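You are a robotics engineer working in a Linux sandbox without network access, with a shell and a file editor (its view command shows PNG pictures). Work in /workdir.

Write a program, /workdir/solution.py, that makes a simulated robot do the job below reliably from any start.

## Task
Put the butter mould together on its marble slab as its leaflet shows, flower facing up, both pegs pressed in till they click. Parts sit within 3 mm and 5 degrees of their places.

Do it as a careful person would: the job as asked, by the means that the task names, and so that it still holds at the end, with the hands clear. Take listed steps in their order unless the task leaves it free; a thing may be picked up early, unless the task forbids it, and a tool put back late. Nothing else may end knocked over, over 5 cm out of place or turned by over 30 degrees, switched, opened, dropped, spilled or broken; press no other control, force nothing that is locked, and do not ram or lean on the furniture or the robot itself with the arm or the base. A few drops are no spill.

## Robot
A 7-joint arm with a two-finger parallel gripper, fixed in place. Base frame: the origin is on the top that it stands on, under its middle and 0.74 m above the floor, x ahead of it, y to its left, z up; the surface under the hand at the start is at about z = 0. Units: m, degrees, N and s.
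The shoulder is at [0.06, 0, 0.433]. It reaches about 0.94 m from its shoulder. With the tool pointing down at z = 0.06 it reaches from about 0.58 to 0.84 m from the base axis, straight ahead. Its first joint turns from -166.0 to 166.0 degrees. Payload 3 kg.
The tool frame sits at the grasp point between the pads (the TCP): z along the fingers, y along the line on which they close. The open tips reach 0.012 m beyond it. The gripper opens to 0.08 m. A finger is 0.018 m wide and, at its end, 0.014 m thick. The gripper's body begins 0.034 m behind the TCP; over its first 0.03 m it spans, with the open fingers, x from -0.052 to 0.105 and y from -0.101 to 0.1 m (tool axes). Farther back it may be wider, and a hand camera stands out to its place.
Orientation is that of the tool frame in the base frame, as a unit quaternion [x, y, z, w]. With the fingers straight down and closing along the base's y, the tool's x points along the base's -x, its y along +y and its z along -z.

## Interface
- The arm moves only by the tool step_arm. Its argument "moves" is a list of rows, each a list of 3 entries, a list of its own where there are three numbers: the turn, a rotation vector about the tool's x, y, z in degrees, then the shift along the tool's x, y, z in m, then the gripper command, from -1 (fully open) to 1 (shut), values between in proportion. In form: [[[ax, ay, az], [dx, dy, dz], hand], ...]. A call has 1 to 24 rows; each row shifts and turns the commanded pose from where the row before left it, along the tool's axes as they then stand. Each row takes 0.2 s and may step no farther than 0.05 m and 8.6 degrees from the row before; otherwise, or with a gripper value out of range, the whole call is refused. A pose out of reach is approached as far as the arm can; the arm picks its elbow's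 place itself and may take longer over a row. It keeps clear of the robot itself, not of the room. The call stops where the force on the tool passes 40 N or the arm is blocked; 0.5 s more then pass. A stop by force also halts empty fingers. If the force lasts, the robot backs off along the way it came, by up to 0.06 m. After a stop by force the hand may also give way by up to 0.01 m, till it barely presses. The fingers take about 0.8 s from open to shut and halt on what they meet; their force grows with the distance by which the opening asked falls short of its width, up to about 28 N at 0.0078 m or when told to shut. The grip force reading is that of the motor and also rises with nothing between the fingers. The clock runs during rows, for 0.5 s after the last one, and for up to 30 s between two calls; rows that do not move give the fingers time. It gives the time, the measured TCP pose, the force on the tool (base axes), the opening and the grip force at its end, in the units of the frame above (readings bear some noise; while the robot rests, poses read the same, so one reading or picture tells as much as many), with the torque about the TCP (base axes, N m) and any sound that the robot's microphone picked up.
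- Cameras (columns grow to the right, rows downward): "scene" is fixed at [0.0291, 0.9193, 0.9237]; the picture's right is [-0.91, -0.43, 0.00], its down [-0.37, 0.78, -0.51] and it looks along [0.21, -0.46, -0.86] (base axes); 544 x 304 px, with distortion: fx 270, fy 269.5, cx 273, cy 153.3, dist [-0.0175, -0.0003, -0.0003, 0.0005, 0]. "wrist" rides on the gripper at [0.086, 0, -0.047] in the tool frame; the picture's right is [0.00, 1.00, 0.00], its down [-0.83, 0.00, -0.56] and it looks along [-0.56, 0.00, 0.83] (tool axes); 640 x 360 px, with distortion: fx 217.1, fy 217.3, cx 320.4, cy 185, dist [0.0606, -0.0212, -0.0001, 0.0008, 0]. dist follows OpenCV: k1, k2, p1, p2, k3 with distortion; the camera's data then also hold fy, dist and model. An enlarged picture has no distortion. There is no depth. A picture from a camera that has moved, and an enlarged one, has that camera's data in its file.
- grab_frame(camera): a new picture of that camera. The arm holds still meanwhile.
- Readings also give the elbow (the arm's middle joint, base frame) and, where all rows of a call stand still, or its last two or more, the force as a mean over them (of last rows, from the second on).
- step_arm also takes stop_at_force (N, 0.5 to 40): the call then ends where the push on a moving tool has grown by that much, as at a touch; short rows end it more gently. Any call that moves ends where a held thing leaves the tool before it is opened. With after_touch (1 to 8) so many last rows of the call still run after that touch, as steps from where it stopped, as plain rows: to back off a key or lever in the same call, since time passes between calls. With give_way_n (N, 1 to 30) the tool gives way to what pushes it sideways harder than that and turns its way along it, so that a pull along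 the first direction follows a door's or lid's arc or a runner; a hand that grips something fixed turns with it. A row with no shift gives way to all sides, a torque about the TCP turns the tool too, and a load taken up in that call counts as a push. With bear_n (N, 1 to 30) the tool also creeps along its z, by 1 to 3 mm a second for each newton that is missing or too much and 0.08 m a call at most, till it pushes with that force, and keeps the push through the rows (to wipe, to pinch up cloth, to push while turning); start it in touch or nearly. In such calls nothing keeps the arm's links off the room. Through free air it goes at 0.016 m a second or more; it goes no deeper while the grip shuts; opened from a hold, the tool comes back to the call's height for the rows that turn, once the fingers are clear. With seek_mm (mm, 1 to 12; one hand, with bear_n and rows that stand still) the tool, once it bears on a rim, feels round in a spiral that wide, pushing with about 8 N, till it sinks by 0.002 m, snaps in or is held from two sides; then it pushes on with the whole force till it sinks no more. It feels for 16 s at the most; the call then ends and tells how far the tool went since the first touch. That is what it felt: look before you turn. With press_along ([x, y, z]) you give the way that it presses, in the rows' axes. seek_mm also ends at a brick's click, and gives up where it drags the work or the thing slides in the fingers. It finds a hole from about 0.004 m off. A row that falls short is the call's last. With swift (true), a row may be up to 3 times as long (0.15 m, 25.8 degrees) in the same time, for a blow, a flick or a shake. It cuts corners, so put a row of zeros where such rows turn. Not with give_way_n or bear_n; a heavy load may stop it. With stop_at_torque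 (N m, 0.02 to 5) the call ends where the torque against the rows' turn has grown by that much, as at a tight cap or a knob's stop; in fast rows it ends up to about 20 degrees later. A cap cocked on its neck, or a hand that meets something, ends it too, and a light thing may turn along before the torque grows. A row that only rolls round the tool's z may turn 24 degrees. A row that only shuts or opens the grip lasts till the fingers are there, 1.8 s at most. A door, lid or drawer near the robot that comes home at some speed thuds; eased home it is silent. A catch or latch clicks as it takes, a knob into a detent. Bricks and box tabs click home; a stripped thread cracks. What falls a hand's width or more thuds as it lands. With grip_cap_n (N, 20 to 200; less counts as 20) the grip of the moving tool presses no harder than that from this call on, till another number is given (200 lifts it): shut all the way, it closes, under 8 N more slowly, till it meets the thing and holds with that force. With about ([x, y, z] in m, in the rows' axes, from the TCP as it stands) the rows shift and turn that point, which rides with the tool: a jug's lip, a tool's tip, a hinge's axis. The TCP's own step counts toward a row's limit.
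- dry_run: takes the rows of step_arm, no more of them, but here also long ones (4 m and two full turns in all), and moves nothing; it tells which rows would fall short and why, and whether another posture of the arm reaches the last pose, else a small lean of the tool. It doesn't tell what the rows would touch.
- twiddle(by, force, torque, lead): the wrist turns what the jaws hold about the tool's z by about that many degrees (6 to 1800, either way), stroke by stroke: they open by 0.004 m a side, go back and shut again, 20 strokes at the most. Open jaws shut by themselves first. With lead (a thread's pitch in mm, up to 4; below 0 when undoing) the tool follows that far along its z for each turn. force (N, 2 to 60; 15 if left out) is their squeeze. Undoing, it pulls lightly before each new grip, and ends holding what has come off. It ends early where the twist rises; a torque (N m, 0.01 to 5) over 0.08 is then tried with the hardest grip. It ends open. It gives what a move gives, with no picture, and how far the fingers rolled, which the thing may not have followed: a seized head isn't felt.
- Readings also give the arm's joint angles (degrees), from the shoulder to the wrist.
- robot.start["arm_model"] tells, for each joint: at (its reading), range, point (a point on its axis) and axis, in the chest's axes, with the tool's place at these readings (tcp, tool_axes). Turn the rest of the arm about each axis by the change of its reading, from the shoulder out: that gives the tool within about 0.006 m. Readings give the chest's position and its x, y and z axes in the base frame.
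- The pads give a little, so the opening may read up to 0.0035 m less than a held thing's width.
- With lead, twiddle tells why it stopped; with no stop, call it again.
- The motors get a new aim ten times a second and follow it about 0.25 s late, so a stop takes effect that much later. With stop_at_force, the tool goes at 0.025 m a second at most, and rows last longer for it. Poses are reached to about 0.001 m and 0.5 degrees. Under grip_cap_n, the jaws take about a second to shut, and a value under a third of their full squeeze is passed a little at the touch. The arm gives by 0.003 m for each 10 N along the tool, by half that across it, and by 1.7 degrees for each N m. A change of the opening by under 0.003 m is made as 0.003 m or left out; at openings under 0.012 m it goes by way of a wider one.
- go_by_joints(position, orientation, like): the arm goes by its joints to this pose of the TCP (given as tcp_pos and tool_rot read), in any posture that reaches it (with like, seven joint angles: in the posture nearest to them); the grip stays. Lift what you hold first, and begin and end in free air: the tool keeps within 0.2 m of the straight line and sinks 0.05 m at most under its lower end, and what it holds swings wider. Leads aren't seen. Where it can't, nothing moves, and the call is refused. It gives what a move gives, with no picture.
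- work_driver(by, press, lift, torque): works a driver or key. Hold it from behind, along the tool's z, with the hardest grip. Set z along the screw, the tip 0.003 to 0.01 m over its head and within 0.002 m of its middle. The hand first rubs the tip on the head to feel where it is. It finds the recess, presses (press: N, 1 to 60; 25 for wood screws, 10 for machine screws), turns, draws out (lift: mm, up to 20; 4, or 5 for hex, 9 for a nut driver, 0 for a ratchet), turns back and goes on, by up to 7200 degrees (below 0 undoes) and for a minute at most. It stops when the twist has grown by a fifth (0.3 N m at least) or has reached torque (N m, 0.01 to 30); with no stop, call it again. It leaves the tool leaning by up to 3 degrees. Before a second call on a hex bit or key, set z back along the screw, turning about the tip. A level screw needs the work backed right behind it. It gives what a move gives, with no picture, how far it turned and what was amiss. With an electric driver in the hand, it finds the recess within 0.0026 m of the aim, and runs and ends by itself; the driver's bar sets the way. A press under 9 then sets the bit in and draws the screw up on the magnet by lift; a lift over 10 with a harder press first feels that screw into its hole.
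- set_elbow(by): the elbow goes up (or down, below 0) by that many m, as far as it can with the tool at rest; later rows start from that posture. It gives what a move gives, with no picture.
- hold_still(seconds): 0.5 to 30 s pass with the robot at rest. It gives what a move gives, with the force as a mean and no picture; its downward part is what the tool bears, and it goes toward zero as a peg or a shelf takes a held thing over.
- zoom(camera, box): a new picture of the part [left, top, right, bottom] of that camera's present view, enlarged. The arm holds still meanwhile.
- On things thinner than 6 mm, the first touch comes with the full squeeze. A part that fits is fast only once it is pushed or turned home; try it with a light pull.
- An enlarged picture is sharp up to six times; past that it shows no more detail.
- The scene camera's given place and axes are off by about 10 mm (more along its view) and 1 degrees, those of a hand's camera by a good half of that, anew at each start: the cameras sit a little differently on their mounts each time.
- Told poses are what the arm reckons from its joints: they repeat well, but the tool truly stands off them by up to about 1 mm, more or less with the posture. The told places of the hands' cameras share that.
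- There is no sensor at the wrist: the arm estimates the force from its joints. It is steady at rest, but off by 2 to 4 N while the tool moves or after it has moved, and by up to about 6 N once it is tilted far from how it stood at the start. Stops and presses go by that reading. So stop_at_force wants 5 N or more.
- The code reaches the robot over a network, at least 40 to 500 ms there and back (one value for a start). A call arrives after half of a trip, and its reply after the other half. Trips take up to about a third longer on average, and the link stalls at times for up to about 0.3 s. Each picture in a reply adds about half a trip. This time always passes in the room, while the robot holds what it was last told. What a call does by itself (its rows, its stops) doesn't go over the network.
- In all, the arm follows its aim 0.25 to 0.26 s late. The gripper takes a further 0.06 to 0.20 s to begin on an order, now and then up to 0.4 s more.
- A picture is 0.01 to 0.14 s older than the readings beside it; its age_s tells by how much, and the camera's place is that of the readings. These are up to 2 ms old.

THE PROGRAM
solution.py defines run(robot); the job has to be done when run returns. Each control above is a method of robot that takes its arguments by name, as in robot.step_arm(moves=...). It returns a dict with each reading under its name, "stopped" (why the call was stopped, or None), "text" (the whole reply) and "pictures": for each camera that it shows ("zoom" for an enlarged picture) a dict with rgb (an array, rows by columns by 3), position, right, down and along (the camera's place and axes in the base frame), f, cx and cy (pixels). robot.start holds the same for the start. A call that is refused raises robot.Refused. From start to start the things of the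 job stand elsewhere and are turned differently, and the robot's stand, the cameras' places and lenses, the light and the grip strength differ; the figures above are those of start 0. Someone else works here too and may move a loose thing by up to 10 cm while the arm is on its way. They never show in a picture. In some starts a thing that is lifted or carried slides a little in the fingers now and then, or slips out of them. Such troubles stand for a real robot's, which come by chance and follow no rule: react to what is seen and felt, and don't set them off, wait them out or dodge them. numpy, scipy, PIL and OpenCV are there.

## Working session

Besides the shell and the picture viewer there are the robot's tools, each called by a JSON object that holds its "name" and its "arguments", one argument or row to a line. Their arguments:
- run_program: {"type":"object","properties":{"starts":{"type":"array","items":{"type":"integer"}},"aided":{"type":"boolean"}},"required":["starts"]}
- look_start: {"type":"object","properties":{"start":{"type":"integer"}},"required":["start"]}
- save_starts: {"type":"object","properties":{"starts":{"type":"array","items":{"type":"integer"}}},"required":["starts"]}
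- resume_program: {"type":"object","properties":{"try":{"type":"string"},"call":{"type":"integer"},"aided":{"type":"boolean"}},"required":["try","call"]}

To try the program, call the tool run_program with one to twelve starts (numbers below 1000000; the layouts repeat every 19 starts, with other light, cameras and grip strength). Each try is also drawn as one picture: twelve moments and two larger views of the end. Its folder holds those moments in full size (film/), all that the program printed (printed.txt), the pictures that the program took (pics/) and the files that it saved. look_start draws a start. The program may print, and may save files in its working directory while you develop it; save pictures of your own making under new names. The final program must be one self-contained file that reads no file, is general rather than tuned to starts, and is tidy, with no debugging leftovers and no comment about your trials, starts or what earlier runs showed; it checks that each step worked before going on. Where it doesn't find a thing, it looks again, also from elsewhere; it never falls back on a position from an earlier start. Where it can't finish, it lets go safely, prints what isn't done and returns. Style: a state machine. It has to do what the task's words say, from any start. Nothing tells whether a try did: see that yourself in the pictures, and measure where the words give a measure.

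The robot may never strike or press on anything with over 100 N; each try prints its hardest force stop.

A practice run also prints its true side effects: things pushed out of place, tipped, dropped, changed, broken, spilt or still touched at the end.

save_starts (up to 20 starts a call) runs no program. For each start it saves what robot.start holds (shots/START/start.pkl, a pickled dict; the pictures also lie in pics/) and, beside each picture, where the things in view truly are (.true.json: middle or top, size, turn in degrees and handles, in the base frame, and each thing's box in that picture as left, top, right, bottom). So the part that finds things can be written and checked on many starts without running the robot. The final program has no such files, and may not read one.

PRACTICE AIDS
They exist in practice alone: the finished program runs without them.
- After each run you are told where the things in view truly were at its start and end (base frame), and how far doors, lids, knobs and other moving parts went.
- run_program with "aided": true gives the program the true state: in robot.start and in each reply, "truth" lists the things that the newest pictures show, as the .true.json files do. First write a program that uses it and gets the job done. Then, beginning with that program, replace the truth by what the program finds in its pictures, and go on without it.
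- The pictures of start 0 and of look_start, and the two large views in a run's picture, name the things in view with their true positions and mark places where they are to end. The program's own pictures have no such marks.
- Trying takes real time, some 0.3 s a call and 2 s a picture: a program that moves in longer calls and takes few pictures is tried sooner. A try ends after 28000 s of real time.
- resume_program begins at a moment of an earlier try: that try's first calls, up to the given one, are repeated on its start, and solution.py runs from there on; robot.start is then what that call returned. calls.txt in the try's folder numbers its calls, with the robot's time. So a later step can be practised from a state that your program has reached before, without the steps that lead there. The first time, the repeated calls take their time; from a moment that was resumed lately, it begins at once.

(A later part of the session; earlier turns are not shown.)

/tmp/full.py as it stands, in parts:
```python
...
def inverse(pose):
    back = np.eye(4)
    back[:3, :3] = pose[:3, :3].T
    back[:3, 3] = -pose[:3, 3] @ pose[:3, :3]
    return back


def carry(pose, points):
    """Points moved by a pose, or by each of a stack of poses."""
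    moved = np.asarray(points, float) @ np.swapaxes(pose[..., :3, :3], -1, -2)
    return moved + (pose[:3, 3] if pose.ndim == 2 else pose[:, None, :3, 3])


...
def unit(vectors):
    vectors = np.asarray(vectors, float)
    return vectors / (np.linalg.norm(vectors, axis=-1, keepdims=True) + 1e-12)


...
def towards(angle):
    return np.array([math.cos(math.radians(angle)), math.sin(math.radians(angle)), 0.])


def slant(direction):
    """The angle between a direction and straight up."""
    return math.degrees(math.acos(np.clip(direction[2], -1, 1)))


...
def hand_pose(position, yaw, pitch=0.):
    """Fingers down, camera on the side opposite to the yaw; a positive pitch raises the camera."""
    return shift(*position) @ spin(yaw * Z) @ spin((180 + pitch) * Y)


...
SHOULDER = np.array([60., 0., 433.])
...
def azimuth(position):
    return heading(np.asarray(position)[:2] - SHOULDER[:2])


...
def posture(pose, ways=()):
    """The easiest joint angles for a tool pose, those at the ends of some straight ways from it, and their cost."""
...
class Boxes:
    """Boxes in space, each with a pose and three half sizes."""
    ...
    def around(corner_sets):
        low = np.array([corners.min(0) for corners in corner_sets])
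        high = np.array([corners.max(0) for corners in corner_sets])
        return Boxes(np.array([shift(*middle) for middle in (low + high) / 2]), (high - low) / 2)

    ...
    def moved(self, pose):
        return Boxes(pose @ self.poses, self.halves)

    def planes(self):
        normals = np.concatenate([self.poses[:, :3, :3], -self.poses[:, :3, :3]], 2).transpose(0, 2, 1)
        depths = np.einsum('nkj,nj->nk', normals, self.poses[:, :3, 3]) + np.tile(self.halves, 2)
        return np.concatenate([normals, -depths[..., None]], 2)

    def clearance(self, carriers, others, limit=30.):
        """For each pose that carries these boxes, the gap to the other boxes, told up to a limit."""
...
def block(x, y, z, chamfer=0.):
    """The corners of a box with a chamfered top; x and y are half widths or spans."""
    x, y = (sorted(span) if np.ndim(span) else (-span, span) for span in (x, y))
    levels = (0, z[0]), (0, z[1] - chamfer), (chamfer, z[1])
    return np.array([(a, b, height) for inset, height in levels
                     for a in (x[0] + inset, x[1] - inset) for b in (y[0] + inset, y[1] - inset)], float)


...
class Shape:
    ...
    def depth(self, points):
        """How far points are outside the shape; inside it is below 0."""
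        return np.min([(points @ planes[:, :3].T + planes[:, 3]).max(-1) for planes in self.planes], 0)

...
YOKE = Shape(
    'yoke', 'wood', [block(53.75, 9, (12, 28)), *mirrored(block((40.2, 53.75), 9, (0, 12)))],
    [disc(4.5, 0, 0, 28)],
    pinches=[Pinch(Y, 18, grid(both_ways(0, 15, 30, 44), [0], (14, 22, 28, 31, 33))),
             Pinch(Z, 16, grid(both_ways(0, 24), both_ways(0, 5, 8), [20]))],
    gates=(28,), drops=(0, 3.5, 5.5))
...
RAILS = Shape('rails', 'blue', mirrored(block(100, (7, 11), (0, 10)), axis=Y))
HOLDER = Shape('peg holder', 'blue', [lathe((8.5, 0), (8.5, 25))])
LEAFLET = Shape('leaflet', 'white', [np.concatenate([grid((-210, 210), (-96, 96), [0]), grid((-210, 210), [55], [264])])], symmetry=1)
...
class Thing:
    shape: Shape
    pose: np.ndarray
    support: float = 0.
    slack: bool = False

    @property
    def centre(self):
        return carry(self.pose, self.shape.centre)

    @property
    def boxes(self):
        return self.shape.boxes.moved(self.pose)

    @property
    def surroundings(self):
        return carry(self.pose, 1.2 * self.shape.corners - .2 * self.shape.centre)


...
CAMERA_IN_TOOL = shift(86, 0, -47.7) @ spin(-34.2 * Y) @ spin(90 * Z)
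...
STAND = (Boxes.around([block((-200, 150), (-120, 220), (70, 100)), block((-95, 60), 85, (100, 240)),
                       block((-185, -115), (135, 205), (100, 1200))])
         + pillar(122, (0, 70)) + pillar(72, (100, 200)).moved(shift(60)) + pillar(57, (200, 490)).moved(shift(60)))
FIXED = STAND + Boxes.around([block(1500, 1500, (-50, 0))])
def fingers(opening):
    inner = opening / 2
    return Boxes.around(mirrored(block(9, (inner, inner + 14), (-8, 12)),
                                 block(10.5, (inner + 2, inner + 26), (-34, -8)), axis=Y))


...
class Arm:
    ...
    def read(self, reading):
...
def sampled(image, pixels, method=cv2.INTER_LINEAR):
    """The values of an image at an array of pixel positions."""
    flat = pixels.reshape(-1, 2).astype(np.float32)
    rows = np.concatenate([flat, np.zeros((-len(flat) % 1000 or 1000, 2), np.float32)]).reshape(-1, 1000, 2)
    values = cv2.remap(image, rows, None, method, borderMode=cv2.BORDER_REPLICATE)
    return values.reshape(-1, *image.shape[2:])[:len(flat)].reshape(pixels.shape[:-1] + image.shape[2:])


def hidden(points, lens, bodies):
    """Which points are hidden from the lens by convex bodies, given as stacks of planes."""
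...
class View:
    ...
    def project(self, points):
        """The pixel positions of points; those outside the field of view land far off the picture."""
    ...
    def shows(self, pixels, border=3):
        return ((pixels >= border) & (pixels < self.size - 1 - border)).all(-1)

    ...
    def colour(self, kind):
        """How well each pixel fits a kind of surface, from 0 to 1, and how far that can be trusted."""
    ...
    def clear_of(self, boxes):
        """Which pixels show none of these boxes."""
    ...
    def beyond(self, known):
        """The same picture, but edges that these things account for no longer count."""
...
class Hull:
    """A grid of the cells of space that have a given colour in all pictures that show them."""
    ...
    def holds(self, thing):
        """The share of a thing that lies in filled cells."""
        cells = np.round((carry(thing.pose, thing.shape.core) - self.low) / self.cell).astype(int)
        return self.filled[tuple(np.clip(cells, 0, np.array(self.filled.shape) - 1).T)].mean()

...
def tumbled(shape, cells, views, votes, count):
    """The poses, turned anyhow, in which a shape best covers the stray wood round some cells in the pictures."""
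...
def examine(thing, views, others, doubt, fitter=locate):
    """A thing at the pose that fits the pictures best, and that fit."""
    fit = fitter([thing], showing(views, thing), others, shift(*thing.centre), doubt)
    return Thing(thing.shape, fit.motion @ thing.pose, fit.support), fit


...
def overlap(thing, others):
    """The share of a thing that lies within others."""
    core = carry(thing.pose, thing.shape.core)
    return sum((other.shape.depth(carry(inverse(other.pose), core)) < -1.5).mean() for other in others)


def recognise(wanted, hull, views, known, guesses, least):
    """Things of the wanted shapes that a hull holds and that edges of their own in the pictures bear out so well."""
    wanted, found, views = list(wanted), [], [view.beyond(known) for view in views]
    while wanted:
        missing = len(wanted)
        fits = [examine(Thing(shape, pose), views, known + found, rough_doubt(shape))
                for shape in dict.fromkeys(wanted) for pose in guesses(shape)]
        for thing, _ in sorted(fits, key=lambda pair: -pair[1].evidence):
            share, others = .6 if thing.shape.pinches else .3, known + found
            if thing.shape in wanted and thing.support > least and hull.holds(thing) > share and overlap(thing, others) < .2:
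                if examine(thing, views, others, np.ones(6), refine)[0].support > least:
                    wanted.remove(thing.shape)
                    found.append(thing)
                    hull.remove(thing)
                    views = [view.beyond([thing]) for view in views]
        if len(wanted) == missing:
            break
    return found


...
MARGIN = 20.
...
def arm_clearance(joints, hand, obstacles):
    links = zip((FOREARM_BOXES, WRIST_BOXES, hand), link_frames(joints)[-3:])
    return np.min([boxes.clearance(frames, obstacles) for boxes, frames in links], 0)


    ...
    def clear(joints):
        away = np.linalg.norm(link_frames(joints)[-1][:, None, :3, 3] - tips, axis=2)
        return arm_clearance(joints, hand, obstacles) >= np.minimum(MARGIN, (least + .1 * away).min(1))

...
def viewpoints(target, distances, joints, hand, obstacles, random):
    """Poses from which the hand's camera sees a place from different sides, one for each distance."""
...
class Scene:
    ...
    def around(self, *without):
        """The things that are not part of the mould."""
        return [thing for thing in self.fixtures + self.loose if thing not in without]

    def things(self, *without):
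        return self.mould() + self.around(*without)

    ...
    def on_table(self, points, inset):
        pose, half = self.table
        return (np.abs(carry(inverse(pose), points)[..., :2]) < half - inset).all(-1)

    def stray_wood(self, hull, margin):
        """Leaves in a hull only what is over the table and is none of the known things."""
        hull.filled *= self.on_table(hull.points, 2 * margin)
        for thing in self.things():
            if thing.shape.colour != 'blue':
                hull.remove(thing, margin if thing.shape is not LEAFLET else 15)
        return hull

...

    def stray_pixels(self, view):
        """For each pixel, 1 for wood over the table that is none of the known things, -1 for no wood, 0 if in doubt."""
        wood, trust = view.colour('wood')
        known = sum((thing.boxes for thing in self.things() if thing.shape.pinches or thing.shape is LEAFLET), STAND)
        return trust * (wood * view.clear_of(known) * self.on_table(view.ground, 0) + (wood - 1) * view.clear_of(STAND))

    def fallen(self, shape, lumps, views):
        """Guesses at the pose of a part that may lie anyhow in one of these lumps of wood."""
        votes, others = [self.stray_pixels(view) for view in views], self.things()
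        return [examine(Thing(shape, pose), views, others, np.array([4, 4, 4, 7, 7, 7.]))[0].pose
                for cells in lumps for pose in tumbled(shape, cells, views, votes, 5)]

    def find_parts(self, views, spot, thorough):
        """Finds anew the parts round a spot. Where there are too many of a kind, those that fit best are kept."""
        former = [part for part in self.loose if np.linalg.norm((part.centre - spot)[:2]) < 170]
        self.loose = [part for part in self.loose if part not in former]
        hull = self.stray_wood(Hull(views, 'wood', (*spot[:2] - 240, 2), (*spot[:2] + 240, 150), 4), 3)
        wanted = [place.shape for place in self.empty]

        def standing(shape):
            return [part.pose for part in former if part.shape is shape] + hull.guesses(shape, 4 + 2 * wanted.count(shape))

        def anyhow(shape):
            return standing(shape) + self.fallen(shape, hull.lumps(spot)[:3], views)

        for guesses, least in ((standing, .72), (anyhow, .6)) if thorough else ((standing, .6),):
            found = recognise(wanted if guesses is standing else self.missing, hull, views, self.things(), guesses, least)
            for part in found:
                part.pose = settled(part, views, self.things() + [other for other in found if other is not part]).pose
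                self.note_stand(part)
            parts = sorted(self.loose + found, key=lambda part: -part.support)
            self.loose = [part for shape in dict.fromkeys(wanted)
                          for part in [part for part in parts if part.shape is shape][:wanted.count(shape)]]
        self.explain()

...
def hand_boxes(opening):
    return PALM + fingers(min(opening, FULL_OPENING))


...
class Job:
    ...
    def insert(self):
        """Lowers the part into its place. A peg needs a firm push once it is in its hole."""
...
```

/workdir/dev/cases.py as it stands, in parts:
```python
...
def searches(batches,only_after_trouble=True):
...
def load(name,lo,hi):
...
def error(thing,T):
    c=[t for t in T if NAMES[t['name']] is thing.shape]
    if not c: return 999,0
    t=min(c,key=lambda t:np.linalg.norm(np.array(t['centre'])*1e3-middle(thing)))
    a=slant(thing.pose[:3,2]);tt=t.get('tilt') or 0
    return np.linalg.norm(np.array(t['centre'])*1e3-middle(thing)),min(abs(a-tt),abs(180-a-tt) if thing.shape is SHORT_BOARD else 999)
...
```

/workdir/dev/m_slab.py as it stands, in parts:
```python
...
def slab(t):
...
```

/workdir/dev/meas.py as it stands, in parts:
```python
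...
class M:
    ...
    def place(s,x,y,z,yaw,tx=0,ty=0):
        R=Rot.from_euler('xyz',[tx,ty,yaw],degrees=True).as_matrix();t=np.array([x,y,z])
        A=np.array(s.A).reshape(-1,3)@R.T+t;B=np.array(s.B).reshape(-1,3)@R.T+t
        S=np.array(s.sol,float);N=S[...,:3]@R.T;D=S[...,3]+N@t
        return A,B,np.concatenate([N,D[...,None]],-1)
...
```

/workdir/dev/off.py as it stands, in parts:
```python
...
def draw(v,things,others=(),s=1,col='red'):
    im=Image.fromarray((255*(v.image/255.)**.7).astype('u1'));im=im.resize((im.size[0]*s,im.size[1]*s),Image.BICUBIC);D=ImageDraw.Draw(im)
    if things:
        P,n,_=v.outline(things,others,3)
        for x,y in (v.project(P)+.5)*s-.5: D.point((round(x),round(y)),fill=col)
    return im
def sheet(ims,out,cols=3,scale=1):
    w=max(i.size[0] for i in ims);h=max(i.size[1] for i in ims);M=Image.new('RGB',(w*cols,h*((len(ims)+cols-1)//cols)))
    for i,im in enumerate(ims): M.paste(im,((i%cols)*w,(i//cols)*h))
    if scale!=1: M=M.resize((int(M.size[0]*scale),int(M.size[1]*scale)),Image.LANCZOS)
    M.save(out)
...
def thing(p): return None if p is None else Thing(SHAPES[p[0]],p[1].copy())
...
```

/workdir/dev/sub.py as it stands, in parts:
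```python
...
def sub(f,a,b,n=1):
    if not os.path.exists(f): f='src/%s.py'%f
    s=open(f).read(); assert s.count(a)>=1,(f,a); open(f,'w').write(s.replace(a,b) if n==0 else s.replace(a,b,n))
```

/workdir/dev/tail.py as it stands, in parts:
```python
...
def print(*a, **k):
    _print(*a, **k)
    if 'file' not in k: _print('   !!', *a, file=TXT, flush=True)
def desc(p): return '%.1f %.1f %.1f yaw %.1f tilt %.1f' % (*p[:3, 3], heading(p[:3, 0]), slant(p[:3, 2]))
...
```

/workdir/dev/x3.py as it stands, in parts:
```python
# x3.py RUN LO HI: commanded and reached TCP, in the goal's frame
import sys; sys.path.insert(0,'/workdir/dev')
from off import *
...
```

```bash
cd /workdir && cat dev/z9.py dev/z10.py dev/cases.py dev/sub.py dev/off.py; ls runs | tr '\n' ' '; df -h /workdir | tail -1
```

```text
from cases import *
import full
k=int(sys.argv[1]);mode=sys.argv[2]
cs=searches(['024','025','026','028']) if mode=='after' else searches(['028'],False) if mode=='first' else searches(mode.split(','))
for c in cs[k::2]:
    if c[0] in ('024_start5','024_start18') or (c[0]=='024_start13' and c[1]>80): continue
    r=load(*c)
    if not r: continue
    j,V,spot,T=r;s=j.scene
    near=[t for t in T if np.linalg.norm((np.array(t['centre'])*1e3-spot)[:2])<190 and min([error(s.in_place(p),[t])[0] for p in s.filled],default=99)>20]
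    s.loose=[p for p in s.loose if error(p,T)[0]<30 or np.linalg.norm((p.centre-spot)[:2])>170 and not any(NAMES[t['name']] is p.shape and (t.get('tilt') or 0)>5 for t in near)]
    old=list(s.loose);t0=time.time()
    s.find_parts(V,spot,mode!='first')
    new=[p for p in s.loose if p not in old]
    out=' '.join('%s %.0f/%.0f(%.2f)%s'%(p.shape.name[:5],*error(p,T),p.support,'' if error(p,T)[0]<4 and error(p,T)[1]<5 else '!!') for p in new)
    miss=[(t['name'][-9:],t.get('tilt'),round(t['centre'][2]*1e3)) for t in near if min([error(p,[t])[0] for p in s.loose],default=99)>15]
    print(c[0][:3],c[0][9:],c[1],'%.0fs'%(time.time()-t0),out,'MISSED %s'%miss if miss else '',flush=True)
from cases import *
import full
allc={(c[0],c[1]):c for c in searches(['024','025','026','028'])}
ims=[]
for a in sys.argv[1:]:
    n,k=a.split(':');c=allc[(n.replace('_','_start'),int(k))]
    j,V,spot,T=load(*c);s=j.scene
    near=[t for t in T if np.linalg.norm((np.array(t['centre'])*1e3-spot)[:2])<190 and min([error(s.in_place(p),[t])[0] for p in s.filled],default=99)>20]
    s.loose=[p for p in s.loose if error(p,T)[0]<30 or np.linalg.norm((p.centre-spot)[:2])>170 and not any(NAMES[t['name']] is p.shape and (t.get('tilt') or 0)>5 for t in near)]
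    old=list(s.loose)
    s.find_parts(V,spot,True)
    new=[p for p in s.loose if p not in old]
    for p in new:
        O=s.things(p);B=[v.beyond(O) for v in V];_,f=examine(p,B,O,np.ones(6),refine)
        st=[]
        keep=s.loose;s.loose=[q for q in keep if q is not p]
        for v in V:
            w=s.stray_pixels(v);pts=carry(p.pose,p.shape.core);px=v.project(pts);x=sampled(w,px)*v.shows(px);st.append('%.2f/%.2f'%(np.maximum(x,0).mean(),np.minimum(x,0).mean()))
        s.loose=keep
        print(a,p.shape.name,desc(p.pose),'err %.0f'%error(p,T)[0],'%.2f %.0f'%(f.support,f.evidence),'overlap %.2f'%overlap(p,O),st)
    ims+=[draw(v,new,s.things(*new)) for v in V]
sheet(ims,'/tmp/%s.png'%('a' if len(sys.argv)%2 else 'b'),3,.8)
from off import *
import re
def searches(batches,only_after_trouble=True):
    out=[]
    for d in sorted(sum((glob.glob('/workdir/runs/%s_*'%b) for b in batches),[])):
        name=d.split('/')[-1]
        if not os.path.exists(d+'/states.pkl') or not os.path.isdir(d.replace('/runs/','/data/')): continue
        trouble=False;L=[]
        for l in open(d+'/log.txt'):
            m=re.match(r'([A-Z_]+) #(\d+)',l)
            if m: L.append([m.group(1),int(m.group(2)),trouble])
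            if '!!' in l: trouble=True
        for a,b in zip(L,L[1:]):
            if a[0]=='SEARCH' and b[1]>a[1] and a[2]==only_after_trouble: out.append((name,a[1],b[1]))
    return out
RUNS={}
def load(name,lo,hi):
    if name not in RUNS: RUNS.clear();RUNS[name]=Run(name)
    R=RUNS[name];j=state(name,lo);R.eye.mount,R.eye.cast=j.eye.mount,j.eye.cast
    ns=[n for n in R.numbers('search',lo+1,hi) if R.pics[n]['call']=='zoom']
    if not ns: return None
    V=[R.view(n) for n in ns]
    for t in j.scene.loose+j.scene.fixtures+j.scene.places+[j.scene.slab]: vars(t).setdefault('slack',False)
    spot=(V[0].tool@CAMERA_IN_TOOL@shift(z=360))[:3,3]
    T={}
    C=[e for e in R.log if lo-3<=e['n']<=hi]
    for e in C[::-1]:
        t=e['reply'].get('truth') or [];t=t if isinstance(t,list) else t['things']
        if t: T=t;break
    return j,V,spot,[t for t in T if NAMES.get(t['name']) is not None and NAMES[t['name']].pinches]
def middle(t): return carry(t.pose,(t.shape.corners.max(0)+t.shape.corners.min(0))/2)
def error(thing,T):
    c=[t for t in T if NAMES[t['name']] is thing.shape]
    if not c: return 999,0
    t=min(c,key=lambda t:np.linalg.norm(np.array(t['centre'])*1e3-middle(thing)))
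    a=slant(thing.pose[:3,2]);tt=t.get('tilt') or 0
    return np.linalg.norm(np.array(t['centre'])*1e3-middle(thing)),min(abs(a-tt),abs(180-a-tt) if thing.shape is SHORT_BOARD else 999)
if __name__=='__main__':
    for c in searches(['024','025','026','028']):
        r=load(*c)
        if r:
            j,V,spot,T=r
            near=[t for t in T if np.linalg.norm((np.array(t['centre'])*1e3-spot)[:2])<170 and (t.get('tilt') or 0)>5]
            print(c,len(V),spot.round(),[(t['name'].split()[-2:],t['tilt'],round(t['centre'][2]*1e3)) for t in near])
import os; os.chdir('/workdir')
def sub(f,a,b,n=1):
    if not os.path.exists(f): f='src/%s.py'%f
    s=open(f).read(); assert s.count(a)>=1,(f,a); open(f,'w').write(s.replace(a,b) if n==0 else s.replace(a,b,n))
import sys,pickle,glob,json,time,os
src=''.join(open(f).read() for f in sorted(glob.glob('/workdir/src/*.py')))
open('/tmp/full.py','w').write(src); sys.path.insert(0,'/tmp')
from full import *
from PIL import Image,ImageDraw
np.set_printoptions(precision=2,suppress=True,linewidth=200)
NAMES={'grooved marble slab':SLAB,'long mould board':LONG_BOARD,'short mould board':SHORT_BOARD,'walnut yoke':YOKE,'carved flower print':PRINT,'butter plunger':PLUNGER,'boxwood peg':PEG,'butter mould leaflet':LEAFLET,'mould parts board':TRAY,'mould board rack':TRAY}
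def truth_things(L):
    out=[]
    for t in L:
        if t['name'] in NAMES:
            s=NAMES[t['name']]; yaw=t.get('yaw',0)+(90 if s is YOKE else 180 if s is LONG_BOARD else 0)
            out.append(Thing(s,shift(t['centre'][0]*1e3,t['centre'][1]*1e3,t['foot_top_z'][0]*1e3)@spin(yaw*Z)))
    return out
def truth(n): return truth_things(json.load(open(f'/workdir/shots/{n%19}/pics/000_scene.true.json'))['things'])
def survey(d):
    log,T=pickle.load(open(d+'/survey.pkl','rb'))
    e=Eye()
    return [(tag,View(p,fingers(w),e)) for tag,p,w,q in log]
def draw(v,things,others=(),s=1,col='red'):
    im=Image.fromarray((255*(v.image/255.)**.7).astype('u1'));im=im.resize((im.size[0]*s,im.size[1]*s),Image.BICUBIC);D=ImageDraw.Draw(im)
    if things:
        P,n,_=v.outline(things,others,3)
        for x,y in (v.project(P)+.5)*s-.5: D.point((round(x),round(y)),fill=col)
    return im
def sheet(ims,out,cols=3,scale=1):
    w=max(i.size[0] for i in ims);h=max(i.size[1] for i in ims);M=Image.new('RGB',(w*cols,h*((len(ims)+cols-1)//cols)))
    for i,im in enumerate(ims): M.paste(im,((i%cols)*w,(i//cols)*h))
    if scale!=1: M=M.resize((int(M.size[0]*scale),int(M.size[1]*scale)),Image.LANCZOS)
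    M.save(out)
def classes(v):
    c={k:v.colour(k)[0] for k in ('wood','white','green','blue')}; a=np.stack([np.maximum(c['wood'],c['white']),np.maximum(c['green']*.6,c['white']),np.maximum(c['blue'],c['white'])],2)*(.4+.6*v.unblocked[...,None])
    return Image.fromarray((255*a).astype('u1'))
def desc(p): return '%.1f %.1f %.1f yaw %.1f tilt %.1f'%(*p[:3,3],heading(p[:3,0]),slant(p[:3,2]))

E6=Eye();E6.mount=twisted(np.array([3.5,0,11.5,-.06,.5,.08]))
def old(name,e=E6):
    p=pickle.load(open('/workdir/runs/'+name+'.pkl','rb'));p['rgb']=np.array(Image.open('/workdir/runs/'+name+'.png').convert('RGB'))
    return View(p,fingers(p.get('w',80)),e)
def crop(v,things,others,P,s,size=(440,440)):
    u=v.project(np.array(P,float));x0,y0=int(u[0]-size[0]/s/2),int(u[1]-size[1]/s/2)
    return draw(v,things,others,s).crop((x0*s,y0*s,x0*s+size[0],y0*s+size[1]))
def wire(im,v,boxes,s=1,col='yellow'):
    D=ImageDraw.Draw(im);C=grid((-1,1),(-1,1),(-1,1))
    for p,h in zip(boxes.poses,boxes.halves):
        for a,b in itertools.combinations(C,2):
            if (a!=b).sum()==1:
                u=v.project(carry(p,np.linspace(a*h,b*h,30)))
                for c,d in zip(u,u[1:]):
                    if min(*c,*d)>-3000: D.line([*((c+.5)*s),*((d+.5)*s)],fill=col)
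    return im


SHAPES={s.name:s for s in NAMES.values()};SHAPES.update({'rails':RAILS,'peg holder':HOLDER})
def thing(p): return None if p is None else Thing(SHAPES[p[0]],p[1].copy())
class Run:
    def __init__(self,name):
        self.dir='/workdir/runs/'+name if '/' not in name else name
        self.log=pickle.load(open(self.dir+'/log.pkl','rb'));self.pics={e['n']:e for e in self.log if 'pic' in e};self.eye=Eye();self.cache={}
        F=sorted((f for f in glob.glob(self.dir.replace('/runs/','/data/')+'/*.png') if not os.path.basename(f).startswith('000')),key=lambda f:int(os.path.basename(f).split('_')[0]));F=F[len(F)-len(self.pics):];self.files=dict(zip(self.pics,F))
        self.start=int(name.split('start')[1])
    def view(self,n):
        if n not in self.cache:
            p=self.pics[n]['pic'];d=dict(p['data']);d['rgb']=np.array(Image.open(self.files[n]).convert('RGB'))
            self.cache[n]=View(d,fingers(p['opening']),self.eye)
        return self.cache[n]
    def numbers(self,state=None,lo=0,hi=1e9): return [n for n,e in self.pics.items() if lo<=n<=hi and state in (None,e['pic']['state'])]
    def views(self,*a,**k): return [self.view(n) for n in self.numbers(*a,**k)]
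    def scene(self,n,table=True):
        p=self.pics[n]['pic'];self.eye.mount,self.eye.cast=p['mount'].copy(),p['cast'].copy()
        s=Scene();s.slab=thing(p['slab']);s.loose=[thing(t) for t in p['loose']];s.fixtures=[thing(t) for t in p['fixtures']];s.filled=[s.places[i] for i in p['filled']]
        if table: s.map_table(self.views('survey')[:7])
        return s
    def truth(self,n):
        T=self.pics[n]['reply'].get('truth') or [];return truth_things(T if isinstance(T,list) else T['things'])
def err(t,T):
    c=[misfit(t.shape,t.pose,u.pose) for u in T if u.shape is t.shape]
    return '%.1f/%.1f'%min(c) if c else '?'
import io,zlib
CLASSES={c.__name__:c for c in (Thing,Scene,Eye,Boxes,Transfer,Goal)}
def thaw(data):
    class U(pickle.Unpickler):
        def persistent_load(self,n): return SHAPES.get(n) or CLASSES[n]
    return U(io.BytesIO(zlib.decompress(data))).load()
def state(run,n):
    S=pickle.load(open(f'/workdir/runs/{run}/states.pkl','rb'));n=max(k for k in S if k<=n);a,b=thaw(S[n][1])
    j=Job.__new__(Job);vars(j).update(a);j.arm=Arm.__new__(Arm);vars(j.arm).update(b);return j
def calls(run): return {e['n']:e for e in pickle.load(open(f'/workdir/runs/{run}/log.pkl','rb'))}
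def P(r,off=0):
    p=shift(*(np.multiply(r['tcp_pos'],1e3)+off));p[:3,:3]=Rotation.from_quat(r['tool_rot']).as_matrix();return p
002_start4 003_start7 004_start6 005_start1 006_start6 007_start6 008_start6 009_start6 010_start6 011_start6 012_start6 013_start6 014_start6 015_start6 016_start6 017_start6 018_start0 018_start1 018_start3 018_start4 019_start0 019_start1 019_start13 019_start14 019_start18 019_start4 019_start7 019_start9 020_start1 021_start6 022_start7 023_start10 023_start14 023_start6 023_start7 024_start0 024_start11 024_start13 024_start15 024_start16 024_start18 024_start2 024_start3 024_start4 024_start5 024_start8 024_start9 025_start1 025_start12 025_start13 025_start15 025_start17 025_start18 025_start20 025_start22 025_start26 025_start37 025_start5 025_start9 026_start15 026_start20 026_start26 026_start39 026_start41 026_start43 026_start45 026_start47 026_start50 026_start51 026_start53 026_start56 027_start41 028_start39 028_start41 028_start57 028_start59 028_start61 028_start63 028_start65 028_start67 028_start68 028_start71 028_start73 028_start74 029_start61 030_start61 031_start61 /dev/vda        252G  7.7G   74G  10% /
```

```bash
cd /workdir && cat > /tmp/p.py <<'EOF'
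import sys; sys.path.insert(0,'/workdir/dev')
from sub import sub
sub('d_vision_find','''    """The share of a thing that lies within others."""
    core = carry(thing.pose, thing.shape.core)
    return sum((other.shape.depth(carry(inverse(other.pose), core)) < -1.5).mean() for other in others)


def recognise(wanted, hull, views, known, guesses, least):
    """Things of the wanted shapes that a hull holds and that edges of their own in the pictures bear out so well."""
    wanted, found, views = list(wanted), [], [view.beyond(known) for view in views]
''','''    """The share of a thing that lies within others, apart from the stands."""
    core = carry(thing.pose, thing.shape.core)
    return sum((other.shape.depth(carry(inverse(other.pose), core)) < -1.5).mean()
               for other in others if other.shape not in (RAILS, HOLDER))


def stray_share(thing, views, votes):
    """The share of a thing that the pictures show as stray wood."""
    places = [view.project(carry(thing.pose, thing.shape.core)) for view in views]
    return sum((np.maximum(sampled(wood, pixels), 0) * view.shows(pixels)).mean()
               for view, wood, pixels in zip(views, votes, places)) / len(views)


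def recognise(wanted, hull, views, known, guesses, least, votes=()):
    """Things of the wanted shapes that a hull holds and that edges of their own in the pictures bear out so well.

    Few edges do only for a thing that also accounts for stray wood.
    """
    wanted, found, views = list(wanted), [], [view.beyond(known) for view in views]
''')
sub('d_vision_find','''                if examine(thing, views, others, np.ones(6), refine)[0].support > least:
''','''                _, fit = examine(thing, views, others, np.ones(6), refine)
                if fit.support > least and fit.evidence + 40 * stray_share(thing, views, votes) > 30:
''')
sub('f_scene','''    def fallen(self, shape, lumps, views):
        """Guesses at the pose of a part that may lie anyhow in one of these lumps of wood."""
        votes, others = [self.stray_pixels(view) for view in views], self.things()
        return [examine(Thing(shape, pose), views, others, np.array([4, 4, 4, 7, 7, 7.]))[0].pose
                for cells in lumps for pose in tumbled(shape, cells, views, votes, 5)]

''','')
sub('f_scene','''            return standing(shape) + self.fallen(shape, hull.lumps(spot)[:3], views)

        for guesses, least in ((standing, .72), (anyhow, .6)) if thorough else ((standing, .6),):
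            found = recognise(wanted if guesses is standing else self.missing, hull, views, self.things(), guesses, least)
''','''            fallen = [Thing(shape, pose) for cells in hull.lumps(spot)[:3] for pose in tumbled(shape, cells, views, votes, 5)]
            return standing(shape) + [examine(part, views, self.things(), np.array([4, 4, 4, 7, 7, 7.]))[0].pose
                                      for part in fallen if stray_share(part, views, votes) > .15]

        for guesses, least in ((standing, .72), (anyhow, .6)) if thorough else ((standing, .6),):
            votes = [self.stray_pixels(view) for view in views]
            found = recognise(wanted if guesses is standing else self.missing, hull, views, self.things(), guesses, least, votes)
''')
EOF
python /tmp/p.py
python - <<'EOF'
s=open('/workdir/dev/z9.py').read()
s=s.replace("import full\n","""import full
ACC=[]
_ss=full.stray_share
def ss(t,v,w):
    r=_ss(t,v,w);f=sys._getframe(1)
    if f.f_code.co_name=='recognise': ACC.append('%s:%.0f+%.2f%s'%(t.shape.name[:2],f.f_locals['fit'].evidence,r,'' if f.f_locals['fit'].evidence+40*r>30 else 'X')) if f.f_locals['fit'].evidence+40*r<48 else None
    return r
full.stray_share=ss
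""",1).replace("'MISSED %s'%miss if miss else '',flush=True)","'MISSED %s'%miss if miss else '',*ACC,flush=True);ACC.clear()")
open('/workdir/dev/z9.py','w').write(s)
EOF
cd dev; export OMP_NUM_THREADS=1 OPENBLAS_NUM_THREADS=1; (timeout 570 python z9.py 0 after > /tmp/z0.txt 2>&1 &) ; sleep 3; timeout 565 python z9.py 1 after > /tmp/z1.txt 2>&1; sleep 3; cat /tmp/z0.txt /tmp/z1.txt | sort | cut -c1-330
```

```text
024 0 153 25s short 1/1(0.95) short 1/1(0.81) 
024 13 55 39s flowe 1/0(0.79) yoke 1/1(0.89) yoke 2/0(0.88) peg 1/0(0.81) peg 1/0(0.79) plung 1/0(0.84) 
024 13 62 45s flowe 1/0(0.80) yoke 1/0(0.89) yoke 1/1(0.88) peg 1/0(0.83) peg 1/0(0.77) plung 1/0(0.82) 
024 13 75 26s flowe 1/1(0.79) yoke 1/0(0.91) yoke 1/1(0.90) peg 1/0(0.85) peg 1/0(0.76) plung 2/0(0.86) 
024 4 103 35s long  2/0(0.83) long  1/0(0.83) short 1/0(0.72) short 1/0(0.72) 
024 4 181 13s short 2/0(0.89) 
024 4 52 27s flowe 2/1(0.78) yoke 1/1(0.92) yoke 2/1(0.90) peg 2/0(0.83) peg 2/1(0.75) plung 2/0(0.87)  pe:28+0.48 pe:24+0.45
024 8 75 25s long  1/0(0.86) long  1/0(0.82) short 1/0(0.79) short 1/1(0.74) 
024 9 177 38s long  2/3(0.64) MISSED [('lnut yoke', 9, 91)]
024 9 191 44s long  1/0(0.63) MISSED [('lnut yoke', 10, 91)]
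024 9 197 24s yoke 2/1(0.81) peg 2/0(0.81) peg 2/0(0.81) plung 1/0(0.91) 
024 9 303 11s  MISSED [('lnut yoke', 143, 44)]
024 9 310 16s  MISSED [('lnut yoke', 143, 44)]
025 15 111 27s long  2/0(0.79) short 3/1(0.93) short 2/0(0.74) 
025 15 124 34s long  2/0(0.86) short 2/0(0.94) short 2/0(0.74) 
025 15 297 19s plung 2/0(0.90) MISSED [('lnut yoke', 9, 92)]
025 15 305 15s plung 2/0(0.87) MISSED [('lnut yoke', 9, 92)]
025 15 312 16s peg 1/0(0.81) plung 2/0(0.91) MISSED [('lnut yoke', 9, 92)]
025 15 352 11s  MISSED [('lnut yoke', 9, 92)]
025 15 60 33s flowe 1/0(0.80) plung 2/0(0.91) 
025 18 243 10s yoke 1/1(0.94) peg 1/1(0.81) peg 1/0(0.76) plung 2/0(0.86) 
025 22 93 20s long  1/0(0.82) short 1/0(0.79) short 1/0(0.78) 
025 26 51 30s flowe 1/1(0.80) yoke 1/0(0.91) yoke 1/0(0.82) peg 1/0(0.86) peg 1/0(0.78) plung 1/0(0.89) 
025 37 241 20s long  2/0(0.77) 
025 37 94 32s long  2/0(0.81) long  2/0(0.74) short 2/1(0.85) short 4/1(0.68) 
025 5 182 11s yoke 2/1(0.81) peg 2/0(0.81) peg 2/0(0.73) plung 2/1(0.79) 
025 9 88 19s long  1/0(0.79) short 2/0(0.87) short 2/0(0.87) 
026 39 120 35s long  1/0(0.83) long  1/0(0.81) short 3/0(0.91) short 1/1(0.72) 
026 39 154 31s long  1/0(0.76) short 2/0(0.91) short 1/0(0.83) 
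026 39 258 16s yoke 2/0(0.82) peg 1/0(0.78) peg 1/0(0.76) 
026 39 282 4s  
026 39 289 15s plung 1/0(0.88) 
026 39 298 13s  
026 39 309 20s yoke 2/2(0.94) peg 1/0(0.88) peg 75/116(0.66)!! 
026 39 406 9s plung 1/0(0.86) 
026 39 415 3s  
026 39 424 11s  
026 39 433 1s  
026 39 439 11s  
026 45 271 11s plung 1/0(0.82) 
026 51 112 27s long  1/0(0.79) short 2/1(0.91) short 1/1(0.74) 
026 53 100 19s long  1/0(0.76) short 1/1(0.82) short 1/2(0.79) 
026 53 109 18s long  1/0(0.78) short 1/0(0.76) short 1/1(0.74) 
026 56 165 19s short 2/1(0.74) short 3/1(0.72) 
026 56 223 8s yoke 2/1(0.91) yoke 3/2(0.89) peg 1/0(0.81) peg 2/0(0.77) 
028 39 206 23s short 2/0(0.84) short 1/0(0.84) 
028 39 227 11s   sh:12+0.01X
028 39 278 11s   sh:15+0.02X sh:15+0.02X
028 39 89 23s flowe 2/1(0.80) yoke 2/0(0.87) yoke 2/1(0.75) peg 1/0(0.86) peg 1/0(0.85) 
028 57 304 13s plung 1/0(0.88) MISSED [('xwood peg', 4, 76)] pe:18+0.08X pe:18+0.08X pe:18+0.08X
028 57 314 6s  
028 57 338 8s  MISSED [('xwood peg', 4, 76)]
028 57 647 12s yoke 1/0(0.91) 
028 57 658 12s yoke 1/0(0.94) 
028 57 684 12s yoke 1/0(0.90) 
028 57 716 6s  
028 57 722 8s  
028 57 753 8s  
028 57 779 12s plung 1/0(0.84)  pe:17+0.11X
028 57 786 8s   pe:13+0.19X
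```

```bash
cd /workdir && cat > /tmp/p.py <<'EOF'
import sys; sys.path.insert(0,'/workdir/dev')
from sub import sub
sub('f_scene','''    def stray_pixels(self, view):
        """For each pixel, 1 for wood over the table that is none of the known things, -1 for no wood, 0 if in doubt."""
        wood, trust = view.colour('wood')
        known = sum((thing.boxes for thing in self.things() if thing.shape.pinches or thing.shape is LEAFLET), STAND)
        return trust * (wood * view.clear_of(known) * self.on_table(view.ground, 0) + (wood - 1) * view.clear_of(STAND))
''','''    def stray_pixels(self, view, expected):
        """For each pixel, 1 for wood that is none of the known things or an expected part, -1 for no wood, 0 if in doubt."""
        wood, trust = view.colour('wood')
        known = sum((thing.boxes for thing in self.things() if thing.shape.pinches or thing.shape is LEAFLET), STAND)
        stray = np.max([view.clear_of(known) * self.on_table(view.ground, 0), *(1 - view.clear_of(part.boxes) for part in expected)], 0)
        return trust * (wood * stray + (wood - 1) * view.clear_of(STAND))
''')
sub('f_scene','''        wanted = [place.shape for place in self.empty]

        def standing''','''        wanted, on_mould = [place.shape for place in self.empty], [part for part in former if self.on_slab(part)]

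        def standing''')
sub('f_scene','''votes = [self.stray_pixels(view) for view in views]''','''votes = [self.stray_pixels(view, on_mould) for view in views]''')
sub('f_scene','''    @property
    def litter(self):
        """The loose parts that lie on the slab."""
        room = Boxes.around([block(100, 42, (24, 200))])
        return [part for part in self.loose if room.clearance(self.slab.pose[None], part.boxes)[0] < 0]
''','''    def on_slab(self, part):
        return Boxes.around([block(100, 42, (24, 200))]).clearance(self.slab.pose[None], part.boxes)[0] < 0

    @property
    def litter(self):
        return list(filter(self.on_slab, self.loose))
''')
EOF
python /tmp/p.py; sed -i 's/s.stray_pixels(v)/s.stray_pixels(v,[])/' dev/z10.py; cd dev; python z10.py 026_39:309 024_9:303; grep -n "t=" ../runs/026_start39/log.txt | awk -F'[# ]' '$3>=275 && $3<=320' | head -20
```

```text
026_39:309 yoke 223.4 -82.1 6.1 yaw 19.3 tilt 1.9 err 2 0.95 107 overlap 0.01 ['0.93/-0.04', '0.93/-0.06', '0.94/-0.04']
026_39:309 peg 307.7 -161.9 7.5 yaw -1.0 tilt 0.3 err 1 0.84 41 overlap 0.00 ['0.77/-0.09', '0.91/-0.07', '0.92/-0.07']
026_39:309 peg 275.1 -118.6 155.7 yaw 52.9 tilt 115.6 err 75 0.66 24 overlap 0.00 ['0.79/-0.05', '0.93/0.00', '0.72/-0.01']
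240:CHOOSE #282 t=660 real=2431
241:SEARCH #282 t=660 real=2431
243:CHOOSE #282 t=660 real=2431
244:SEARCH #282 t=660 real=2431
248:SEARCH #289 t=672 real=2467
253:SEARCH #298 t=694 real=2535
258:CHOOSE #304 t=712 real=2589
260:APPROACH #304 t=712 real=2591
262:CHOOSE #309 t=732 real=2637
263:SEARCH #309 t=732 real=2637
270:CHOOSE #318 t=744 real=2678
272:APPROACH #318 t=744 real=2679
```

View /tmp/a.png

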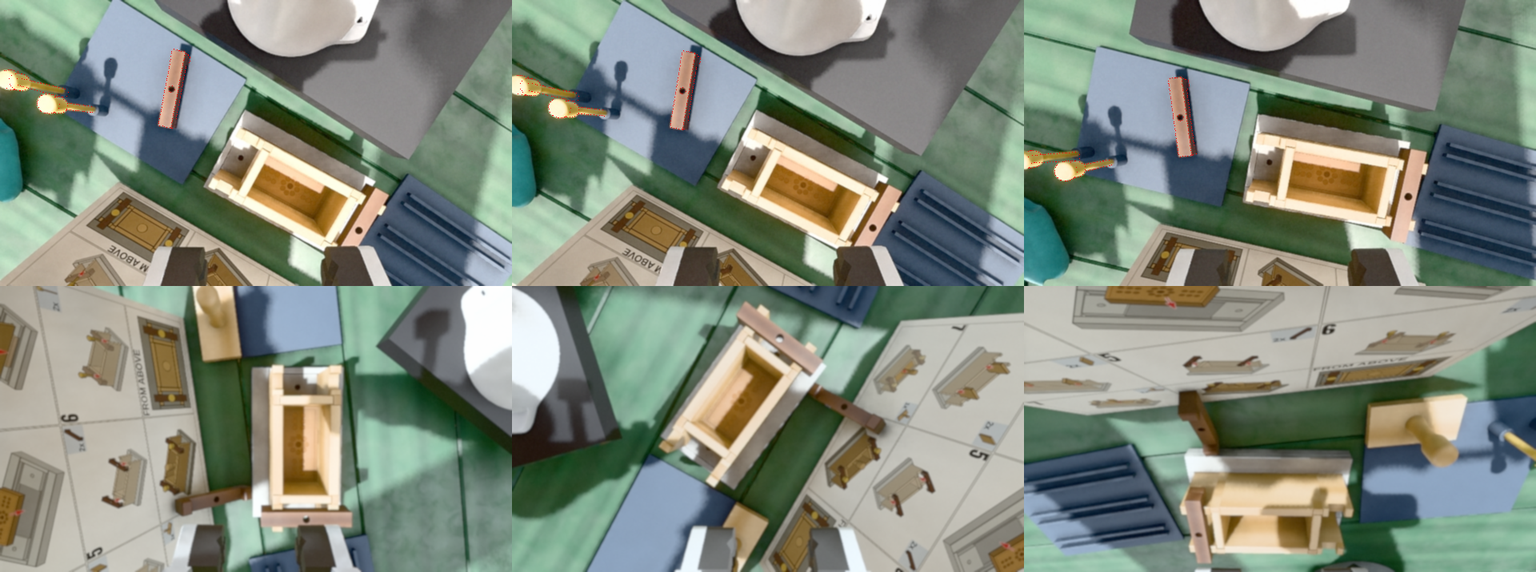

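```bash
cd /workdir && cat > /tmp/p.py <<'EOF'
import sys; sys.path.insert(0,'/workdir/dev')
from sub import sub
sub('e_route','''    """Poses from which the hand's camera sees a place from different sides, one for each distance."""
    chosen, sights = [], []
    for distance in distances:
        poses = []
        for yaw, pitch in itertools.product(np.arange(0, 360, 30) + random.uniform(0, 30), (0, 15, 30)):
            camera = hand_pose((0, 0, 0), yaw, pitch) @ CAMERA_IN_TOOL
            poses.append(hand_pose(target - distance * camera[:3, 2] - camera[:3, 3], yaw, pitch))
        choices = []
        for pose, room in zip(poses, hand.clearance(np.array(poses), obstacles, 40)):
            there, cost = posture(pose) if room >= 40 else (None, np.inf)
            if cost < 2.5 and arm_clearance(there, hand, obstacles)[0] > MARGIN:
                sight = np.append((pose @ CAMERA_IN_TOOL)[:3, 2], .35 * pose[:3, 1])
''','''    """Poses from which the hand's camera sees a place from different sides, one for each distance.

    Close to the robot there are few, so there the camera may also aim beyond the place.
    """
    outward, reach = towards(azimuth(target)), np.linalg.norm((target - SHOULDER)[:2])
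    aims = [target + beyond * outward for beyond in (0, 80, 160) if not beyond or reach + beyond < 410]
    chosen, sights = [], []
    for distance in distances:
        poses = []
        for aim, yaw, pitch in itertools.product(aims, np.arange(0, 360, 30) + random.uniform(0, 30), (0, 15, 30)):
            camera = hand_pose((0, 0, 0), yaw, pitch) @ CAMERA_IN_TOOL
            if (target - aim) @ camera[:3, 1] < 10:
                poses.append(hand_pose(aim - distance * camera[:3, 2] - camera[:3, 3], yaw, pitch))
        choices = []
        for pose, room in zip(poses, hand.clearance(np.array(poses), obstacles, 40)):
            there, cost = posture(pose) if room >= 40 else (None, np.inf)
            if cost < 2.5 and arm_clearance(there, hand, obstacles)[0] > MARGIN:
                sight = np.append(unit(target - (pose @ CAMERA_IN_TOOL)[:3, 3]), .35 * pose[:3, 1])
''')
EOF
python /tmp/p.py; cat > dev/z11.py <<'EOF'
from off import *
r=np.random.default_rng(0)
hand=hand_boxes(80);q=np.array([24.9,2,.1,134.7,0,43.3,25.1])
for spot in [(205,75),(223,-82),(250,0),(290,0),(330,0),(380,0),(450,0),(60,260),(60,-180),(700,0),(800,100)]:
  for D in (360,280):
    t=np.array([*spot,40.]);t0=time.time()
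    P=viewpoints(t,(D,D,D),q,hand,FIXED,r)
    S=[unit(t-(p@CAMERA_IN_TOOL)[:3,3]) for p in P]
    print(spot,D,len(P),'angles',[round(np.degrees(np.arccos(min(1,a@b)))) for a,b in itertools.combinations(S,2)],'slant',[round(slant(-s)) for s in S],'hidden',[int(hidden(t[None],(p@CAMERA_IN_TOOL)[:3,3],[(STAND+fingers(80).moved(p)).planes()])[0]) for p in P],'%.1fs'%(time.time()-t0))
EOF
cd dev; python z11.py; cat > z12.py <<'EOF'
from cases import *
import full
allc={(c[0],c[1]):c for c in searches(['024'])}
j,V,spot,T=load(*allc[('024_start9',303)]);s=j.scene
print(spot,[(t['name'],t['centre'],t.get('tilt')) for t in T if 'yoke' in t['name']],[(p.shape.name,p.centre) for p in s.loose],[x.name for x in s.missing])
s.loose=[p for p in s.loose if p.shape is not YOKE]
hull=s.stray_wood(Hull(V,'wood',(*spot[:2]-240,2),(*spot[:2]+240,150),4),3)
L=hull.lumps(spot);print([(len(c),c.mean(0).round()) for c in L])
votes=[s.stray_pixels(v,[]) for v in V];ims=[]
for c in L[:5]:
  for pose in tumbled(YOKE,c,V,votes,5):
    t=Thing(YOKE,pose);t2,f=examine(t,V,s.things(),np.array([4,4,4,7,7,7.]))
    print('%.0f/%.0f'%error(t,T),'%.2f'%stray_share(t,V,votes),'-> %.0f/%.0f'%error(t2,T),'%.2f %.0f holds %.2f'%(f.support,f.evidence,hull.holds(t2)))
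EOF
python z12.py
```

```text
(205, 75) 360 3 angles [6, 15, 13] slant [23, 22, 8] hidden [0, 0, 0] 0.4s
(205, 75) 280 3 angles [15, 20, 20] slant [15, 29, 32] hidden [0, 0, 0] 0.3s
(223, -82) 360 3 angles [34, 7, 28] slant [22, 41, 23] hidden [0, 0, 0] 0.4s
(223, -82) 280 3 angles [33, 15, 31] slant [27, 42, 14] hidden [0, 0, 0] 0.4s
(250, 0) 360 3 angles [31, 33, 63] slant [20, 39, 40] hidden [0, 0, 0] 0.4s
(250, 0) 280 3 angles [36, 8, 28] slant [16, 37, 14] hidden [0, 0, 0] 0.4s
(290, 0) 360 3 angles [29, 17, 13] slant [23, 16, 9] hidden [0, 0, 0] 0.5s
(290, 0) 280 3 angles [42, 32, 33] slant [4, 39, 28] hidden [0, 0, 0] 0.5s
(330, 0) 360 3 angles [38, 38, 45] slant [4, 36, 34] hidden [0, 0, 0] 0.4s
(330, 0) 280 3 angles [33, 34, 66] slant [12, 35, 38] hidden [0, 0, 0] 0.4s
(380, 0) 360 3 angles [31, 38, 33] slant [16, 15, 34] hidden [0, 0, 0] 0.5s
(380, 0) 280 3 angles [42, 38, 40] slant [4, 39, 34] hidden [0, 0, 0] 0.5s
(450, 0) 360 3 angles [35, 34, 29] slant [19, 19, 19] hidden [0, 0, 0] 0.3s
(450, 0) 280 3 angles [38, 53, 39] slant [19, 34, 34] hidden [0, 0, 0] 0.3s
(60, 260) 360 3 angles [40, 38, 37] slant [4, 37, 34] hidden [0, 0, 0] 0.3s
(60, 260) 280 3 angles [28, 12, 19] slant [4, 24, 9] hidden [0, 0, 0] 0.4s
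(60, -180) 360 3 angles [15, 15, 8] slant [9, 24, 23] hidden [0, 0, 0] 0.4s
(60, -180) 280 3 angles [23, 15, 15] slant [13, 30, 27] hidden [0, 0, 0] 0.4s
(700, 0) 360 3 angles [35, 37, 23] slant [34, 4, 19] hidden [0, 0, 0] 0.3s
(700, 0) 280 3 angles [36, 42, 38] slant [34, 4, 34] hidden [0, 0, 0] 0.3s
(800, 100) 360 3 angles [40, 36, 23] slant [34, 19, 4] hidden [0, 0, 0] 0.2s
(800, 100) 280 3 angles [43, 52, 30] slant [34, 19, 19] hidden [0, 0, 0] 0.2s
[ 326.02 -176.69   40.65] [('walnut yoke', [0.368, -0.073, 0.086], 0), ('walnut yoke', [0.434, -0.169, 0.044], 143)] [('yoke', array([ 327.17, -177.46,   35.4 ])), ('peg', array([ 142.8 , -381.17,   80.43])), ('peg', array([ 107.58, -416.41,   80.55])), ('plunger', array([ 232.87, -321.91,   28.14]))] []
[(32246, array([ 331., -142.,   85.])), (9198, array([ 284., -322.,   81.])), (39, array([ 514., -183.,  127.])), (38, array([ 277., -414.,   12.]))]
138/15 0.87 -> 144/15 0.49 7 holds 0.15
132/94 0.84 -> 132/95 0.44 1 holds 0.19
128/23 0.90 -> 130/21 0.45 2 holds 0.16
132/74 0.81 -> 132/60 0.60 24 holds 0.00
135/5 0.78 -> 138/0 0.52 18 holds 0.47
241/1 0.00 -> 243/4 0.40 -7 holds 0.67
239/7 0.00 -> 239/9 0.37 -9 holds 0.76
243/22 0.00 -> 243/23 0.30 -22 holds 0.74
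256/129 0.00 -> 252/130 0.51 9 holds 0.29
224/74 0.00 -> 223/74 0.35 -12 holds 0.90
150/55 0.00 -> 150/54 0.20 -26 holds 0.00
104/46 0.00 -> 103/45 0.31 -16 holds 0.02
104/65 0.00 -> 99/60 0.37 -8 holds 0.00
107/34 0.00 -> 106/36 0.31 -14 holds 0.07
130/73 0.00 -> 127/67 0.33 -15 holds 0.04
278/4 0.00 -> 279/7 0.45 2 holds 0.00
276/9 0.00 -> 275/9 0.45 2 holds 0.00
275/63 0.00 -> 277/63 0.45 2 holds 0.00
290/19 0.00 -> 290/19 0.40 2 holds 0.00
277/19 0.00 -> 277/18 0.68 7 holds 0.00
```

```bash
cd /workdir/dev && cat > /tmp/q.py <<'EOF'
import sys; sys.path.insert(0,'/workdir/dev')
from cases import *
allc={(c[0],c[1]):c for c in searches(['024'])}
j,V,spot,T=load(*allc[('024_start9',303)]);s=j.scene
print([p.shape.name for p in s.filled],desc(s.slab.pose),j.eye.cast)
s.loose=[p for p in s.loose if p.shape is not YOKE]
ims=[draw(v,s.things(),[]) for v in V]+[Image.fromarray((127+127*s.stray_pixels(v,[])).astype('u1')).convert('RGB') for v in V]
sheet(ims,'/tmp/a.png',3,.8)
EOF
python /tmp/q.py
```

```text
['flower print', 'long board', 'short board', 'short board', 'long board', 'yoke'] 303.5 -122.5 -0.3 yaw 37.6 tilt 0.2 [-0.02  0.    0.  ]
```

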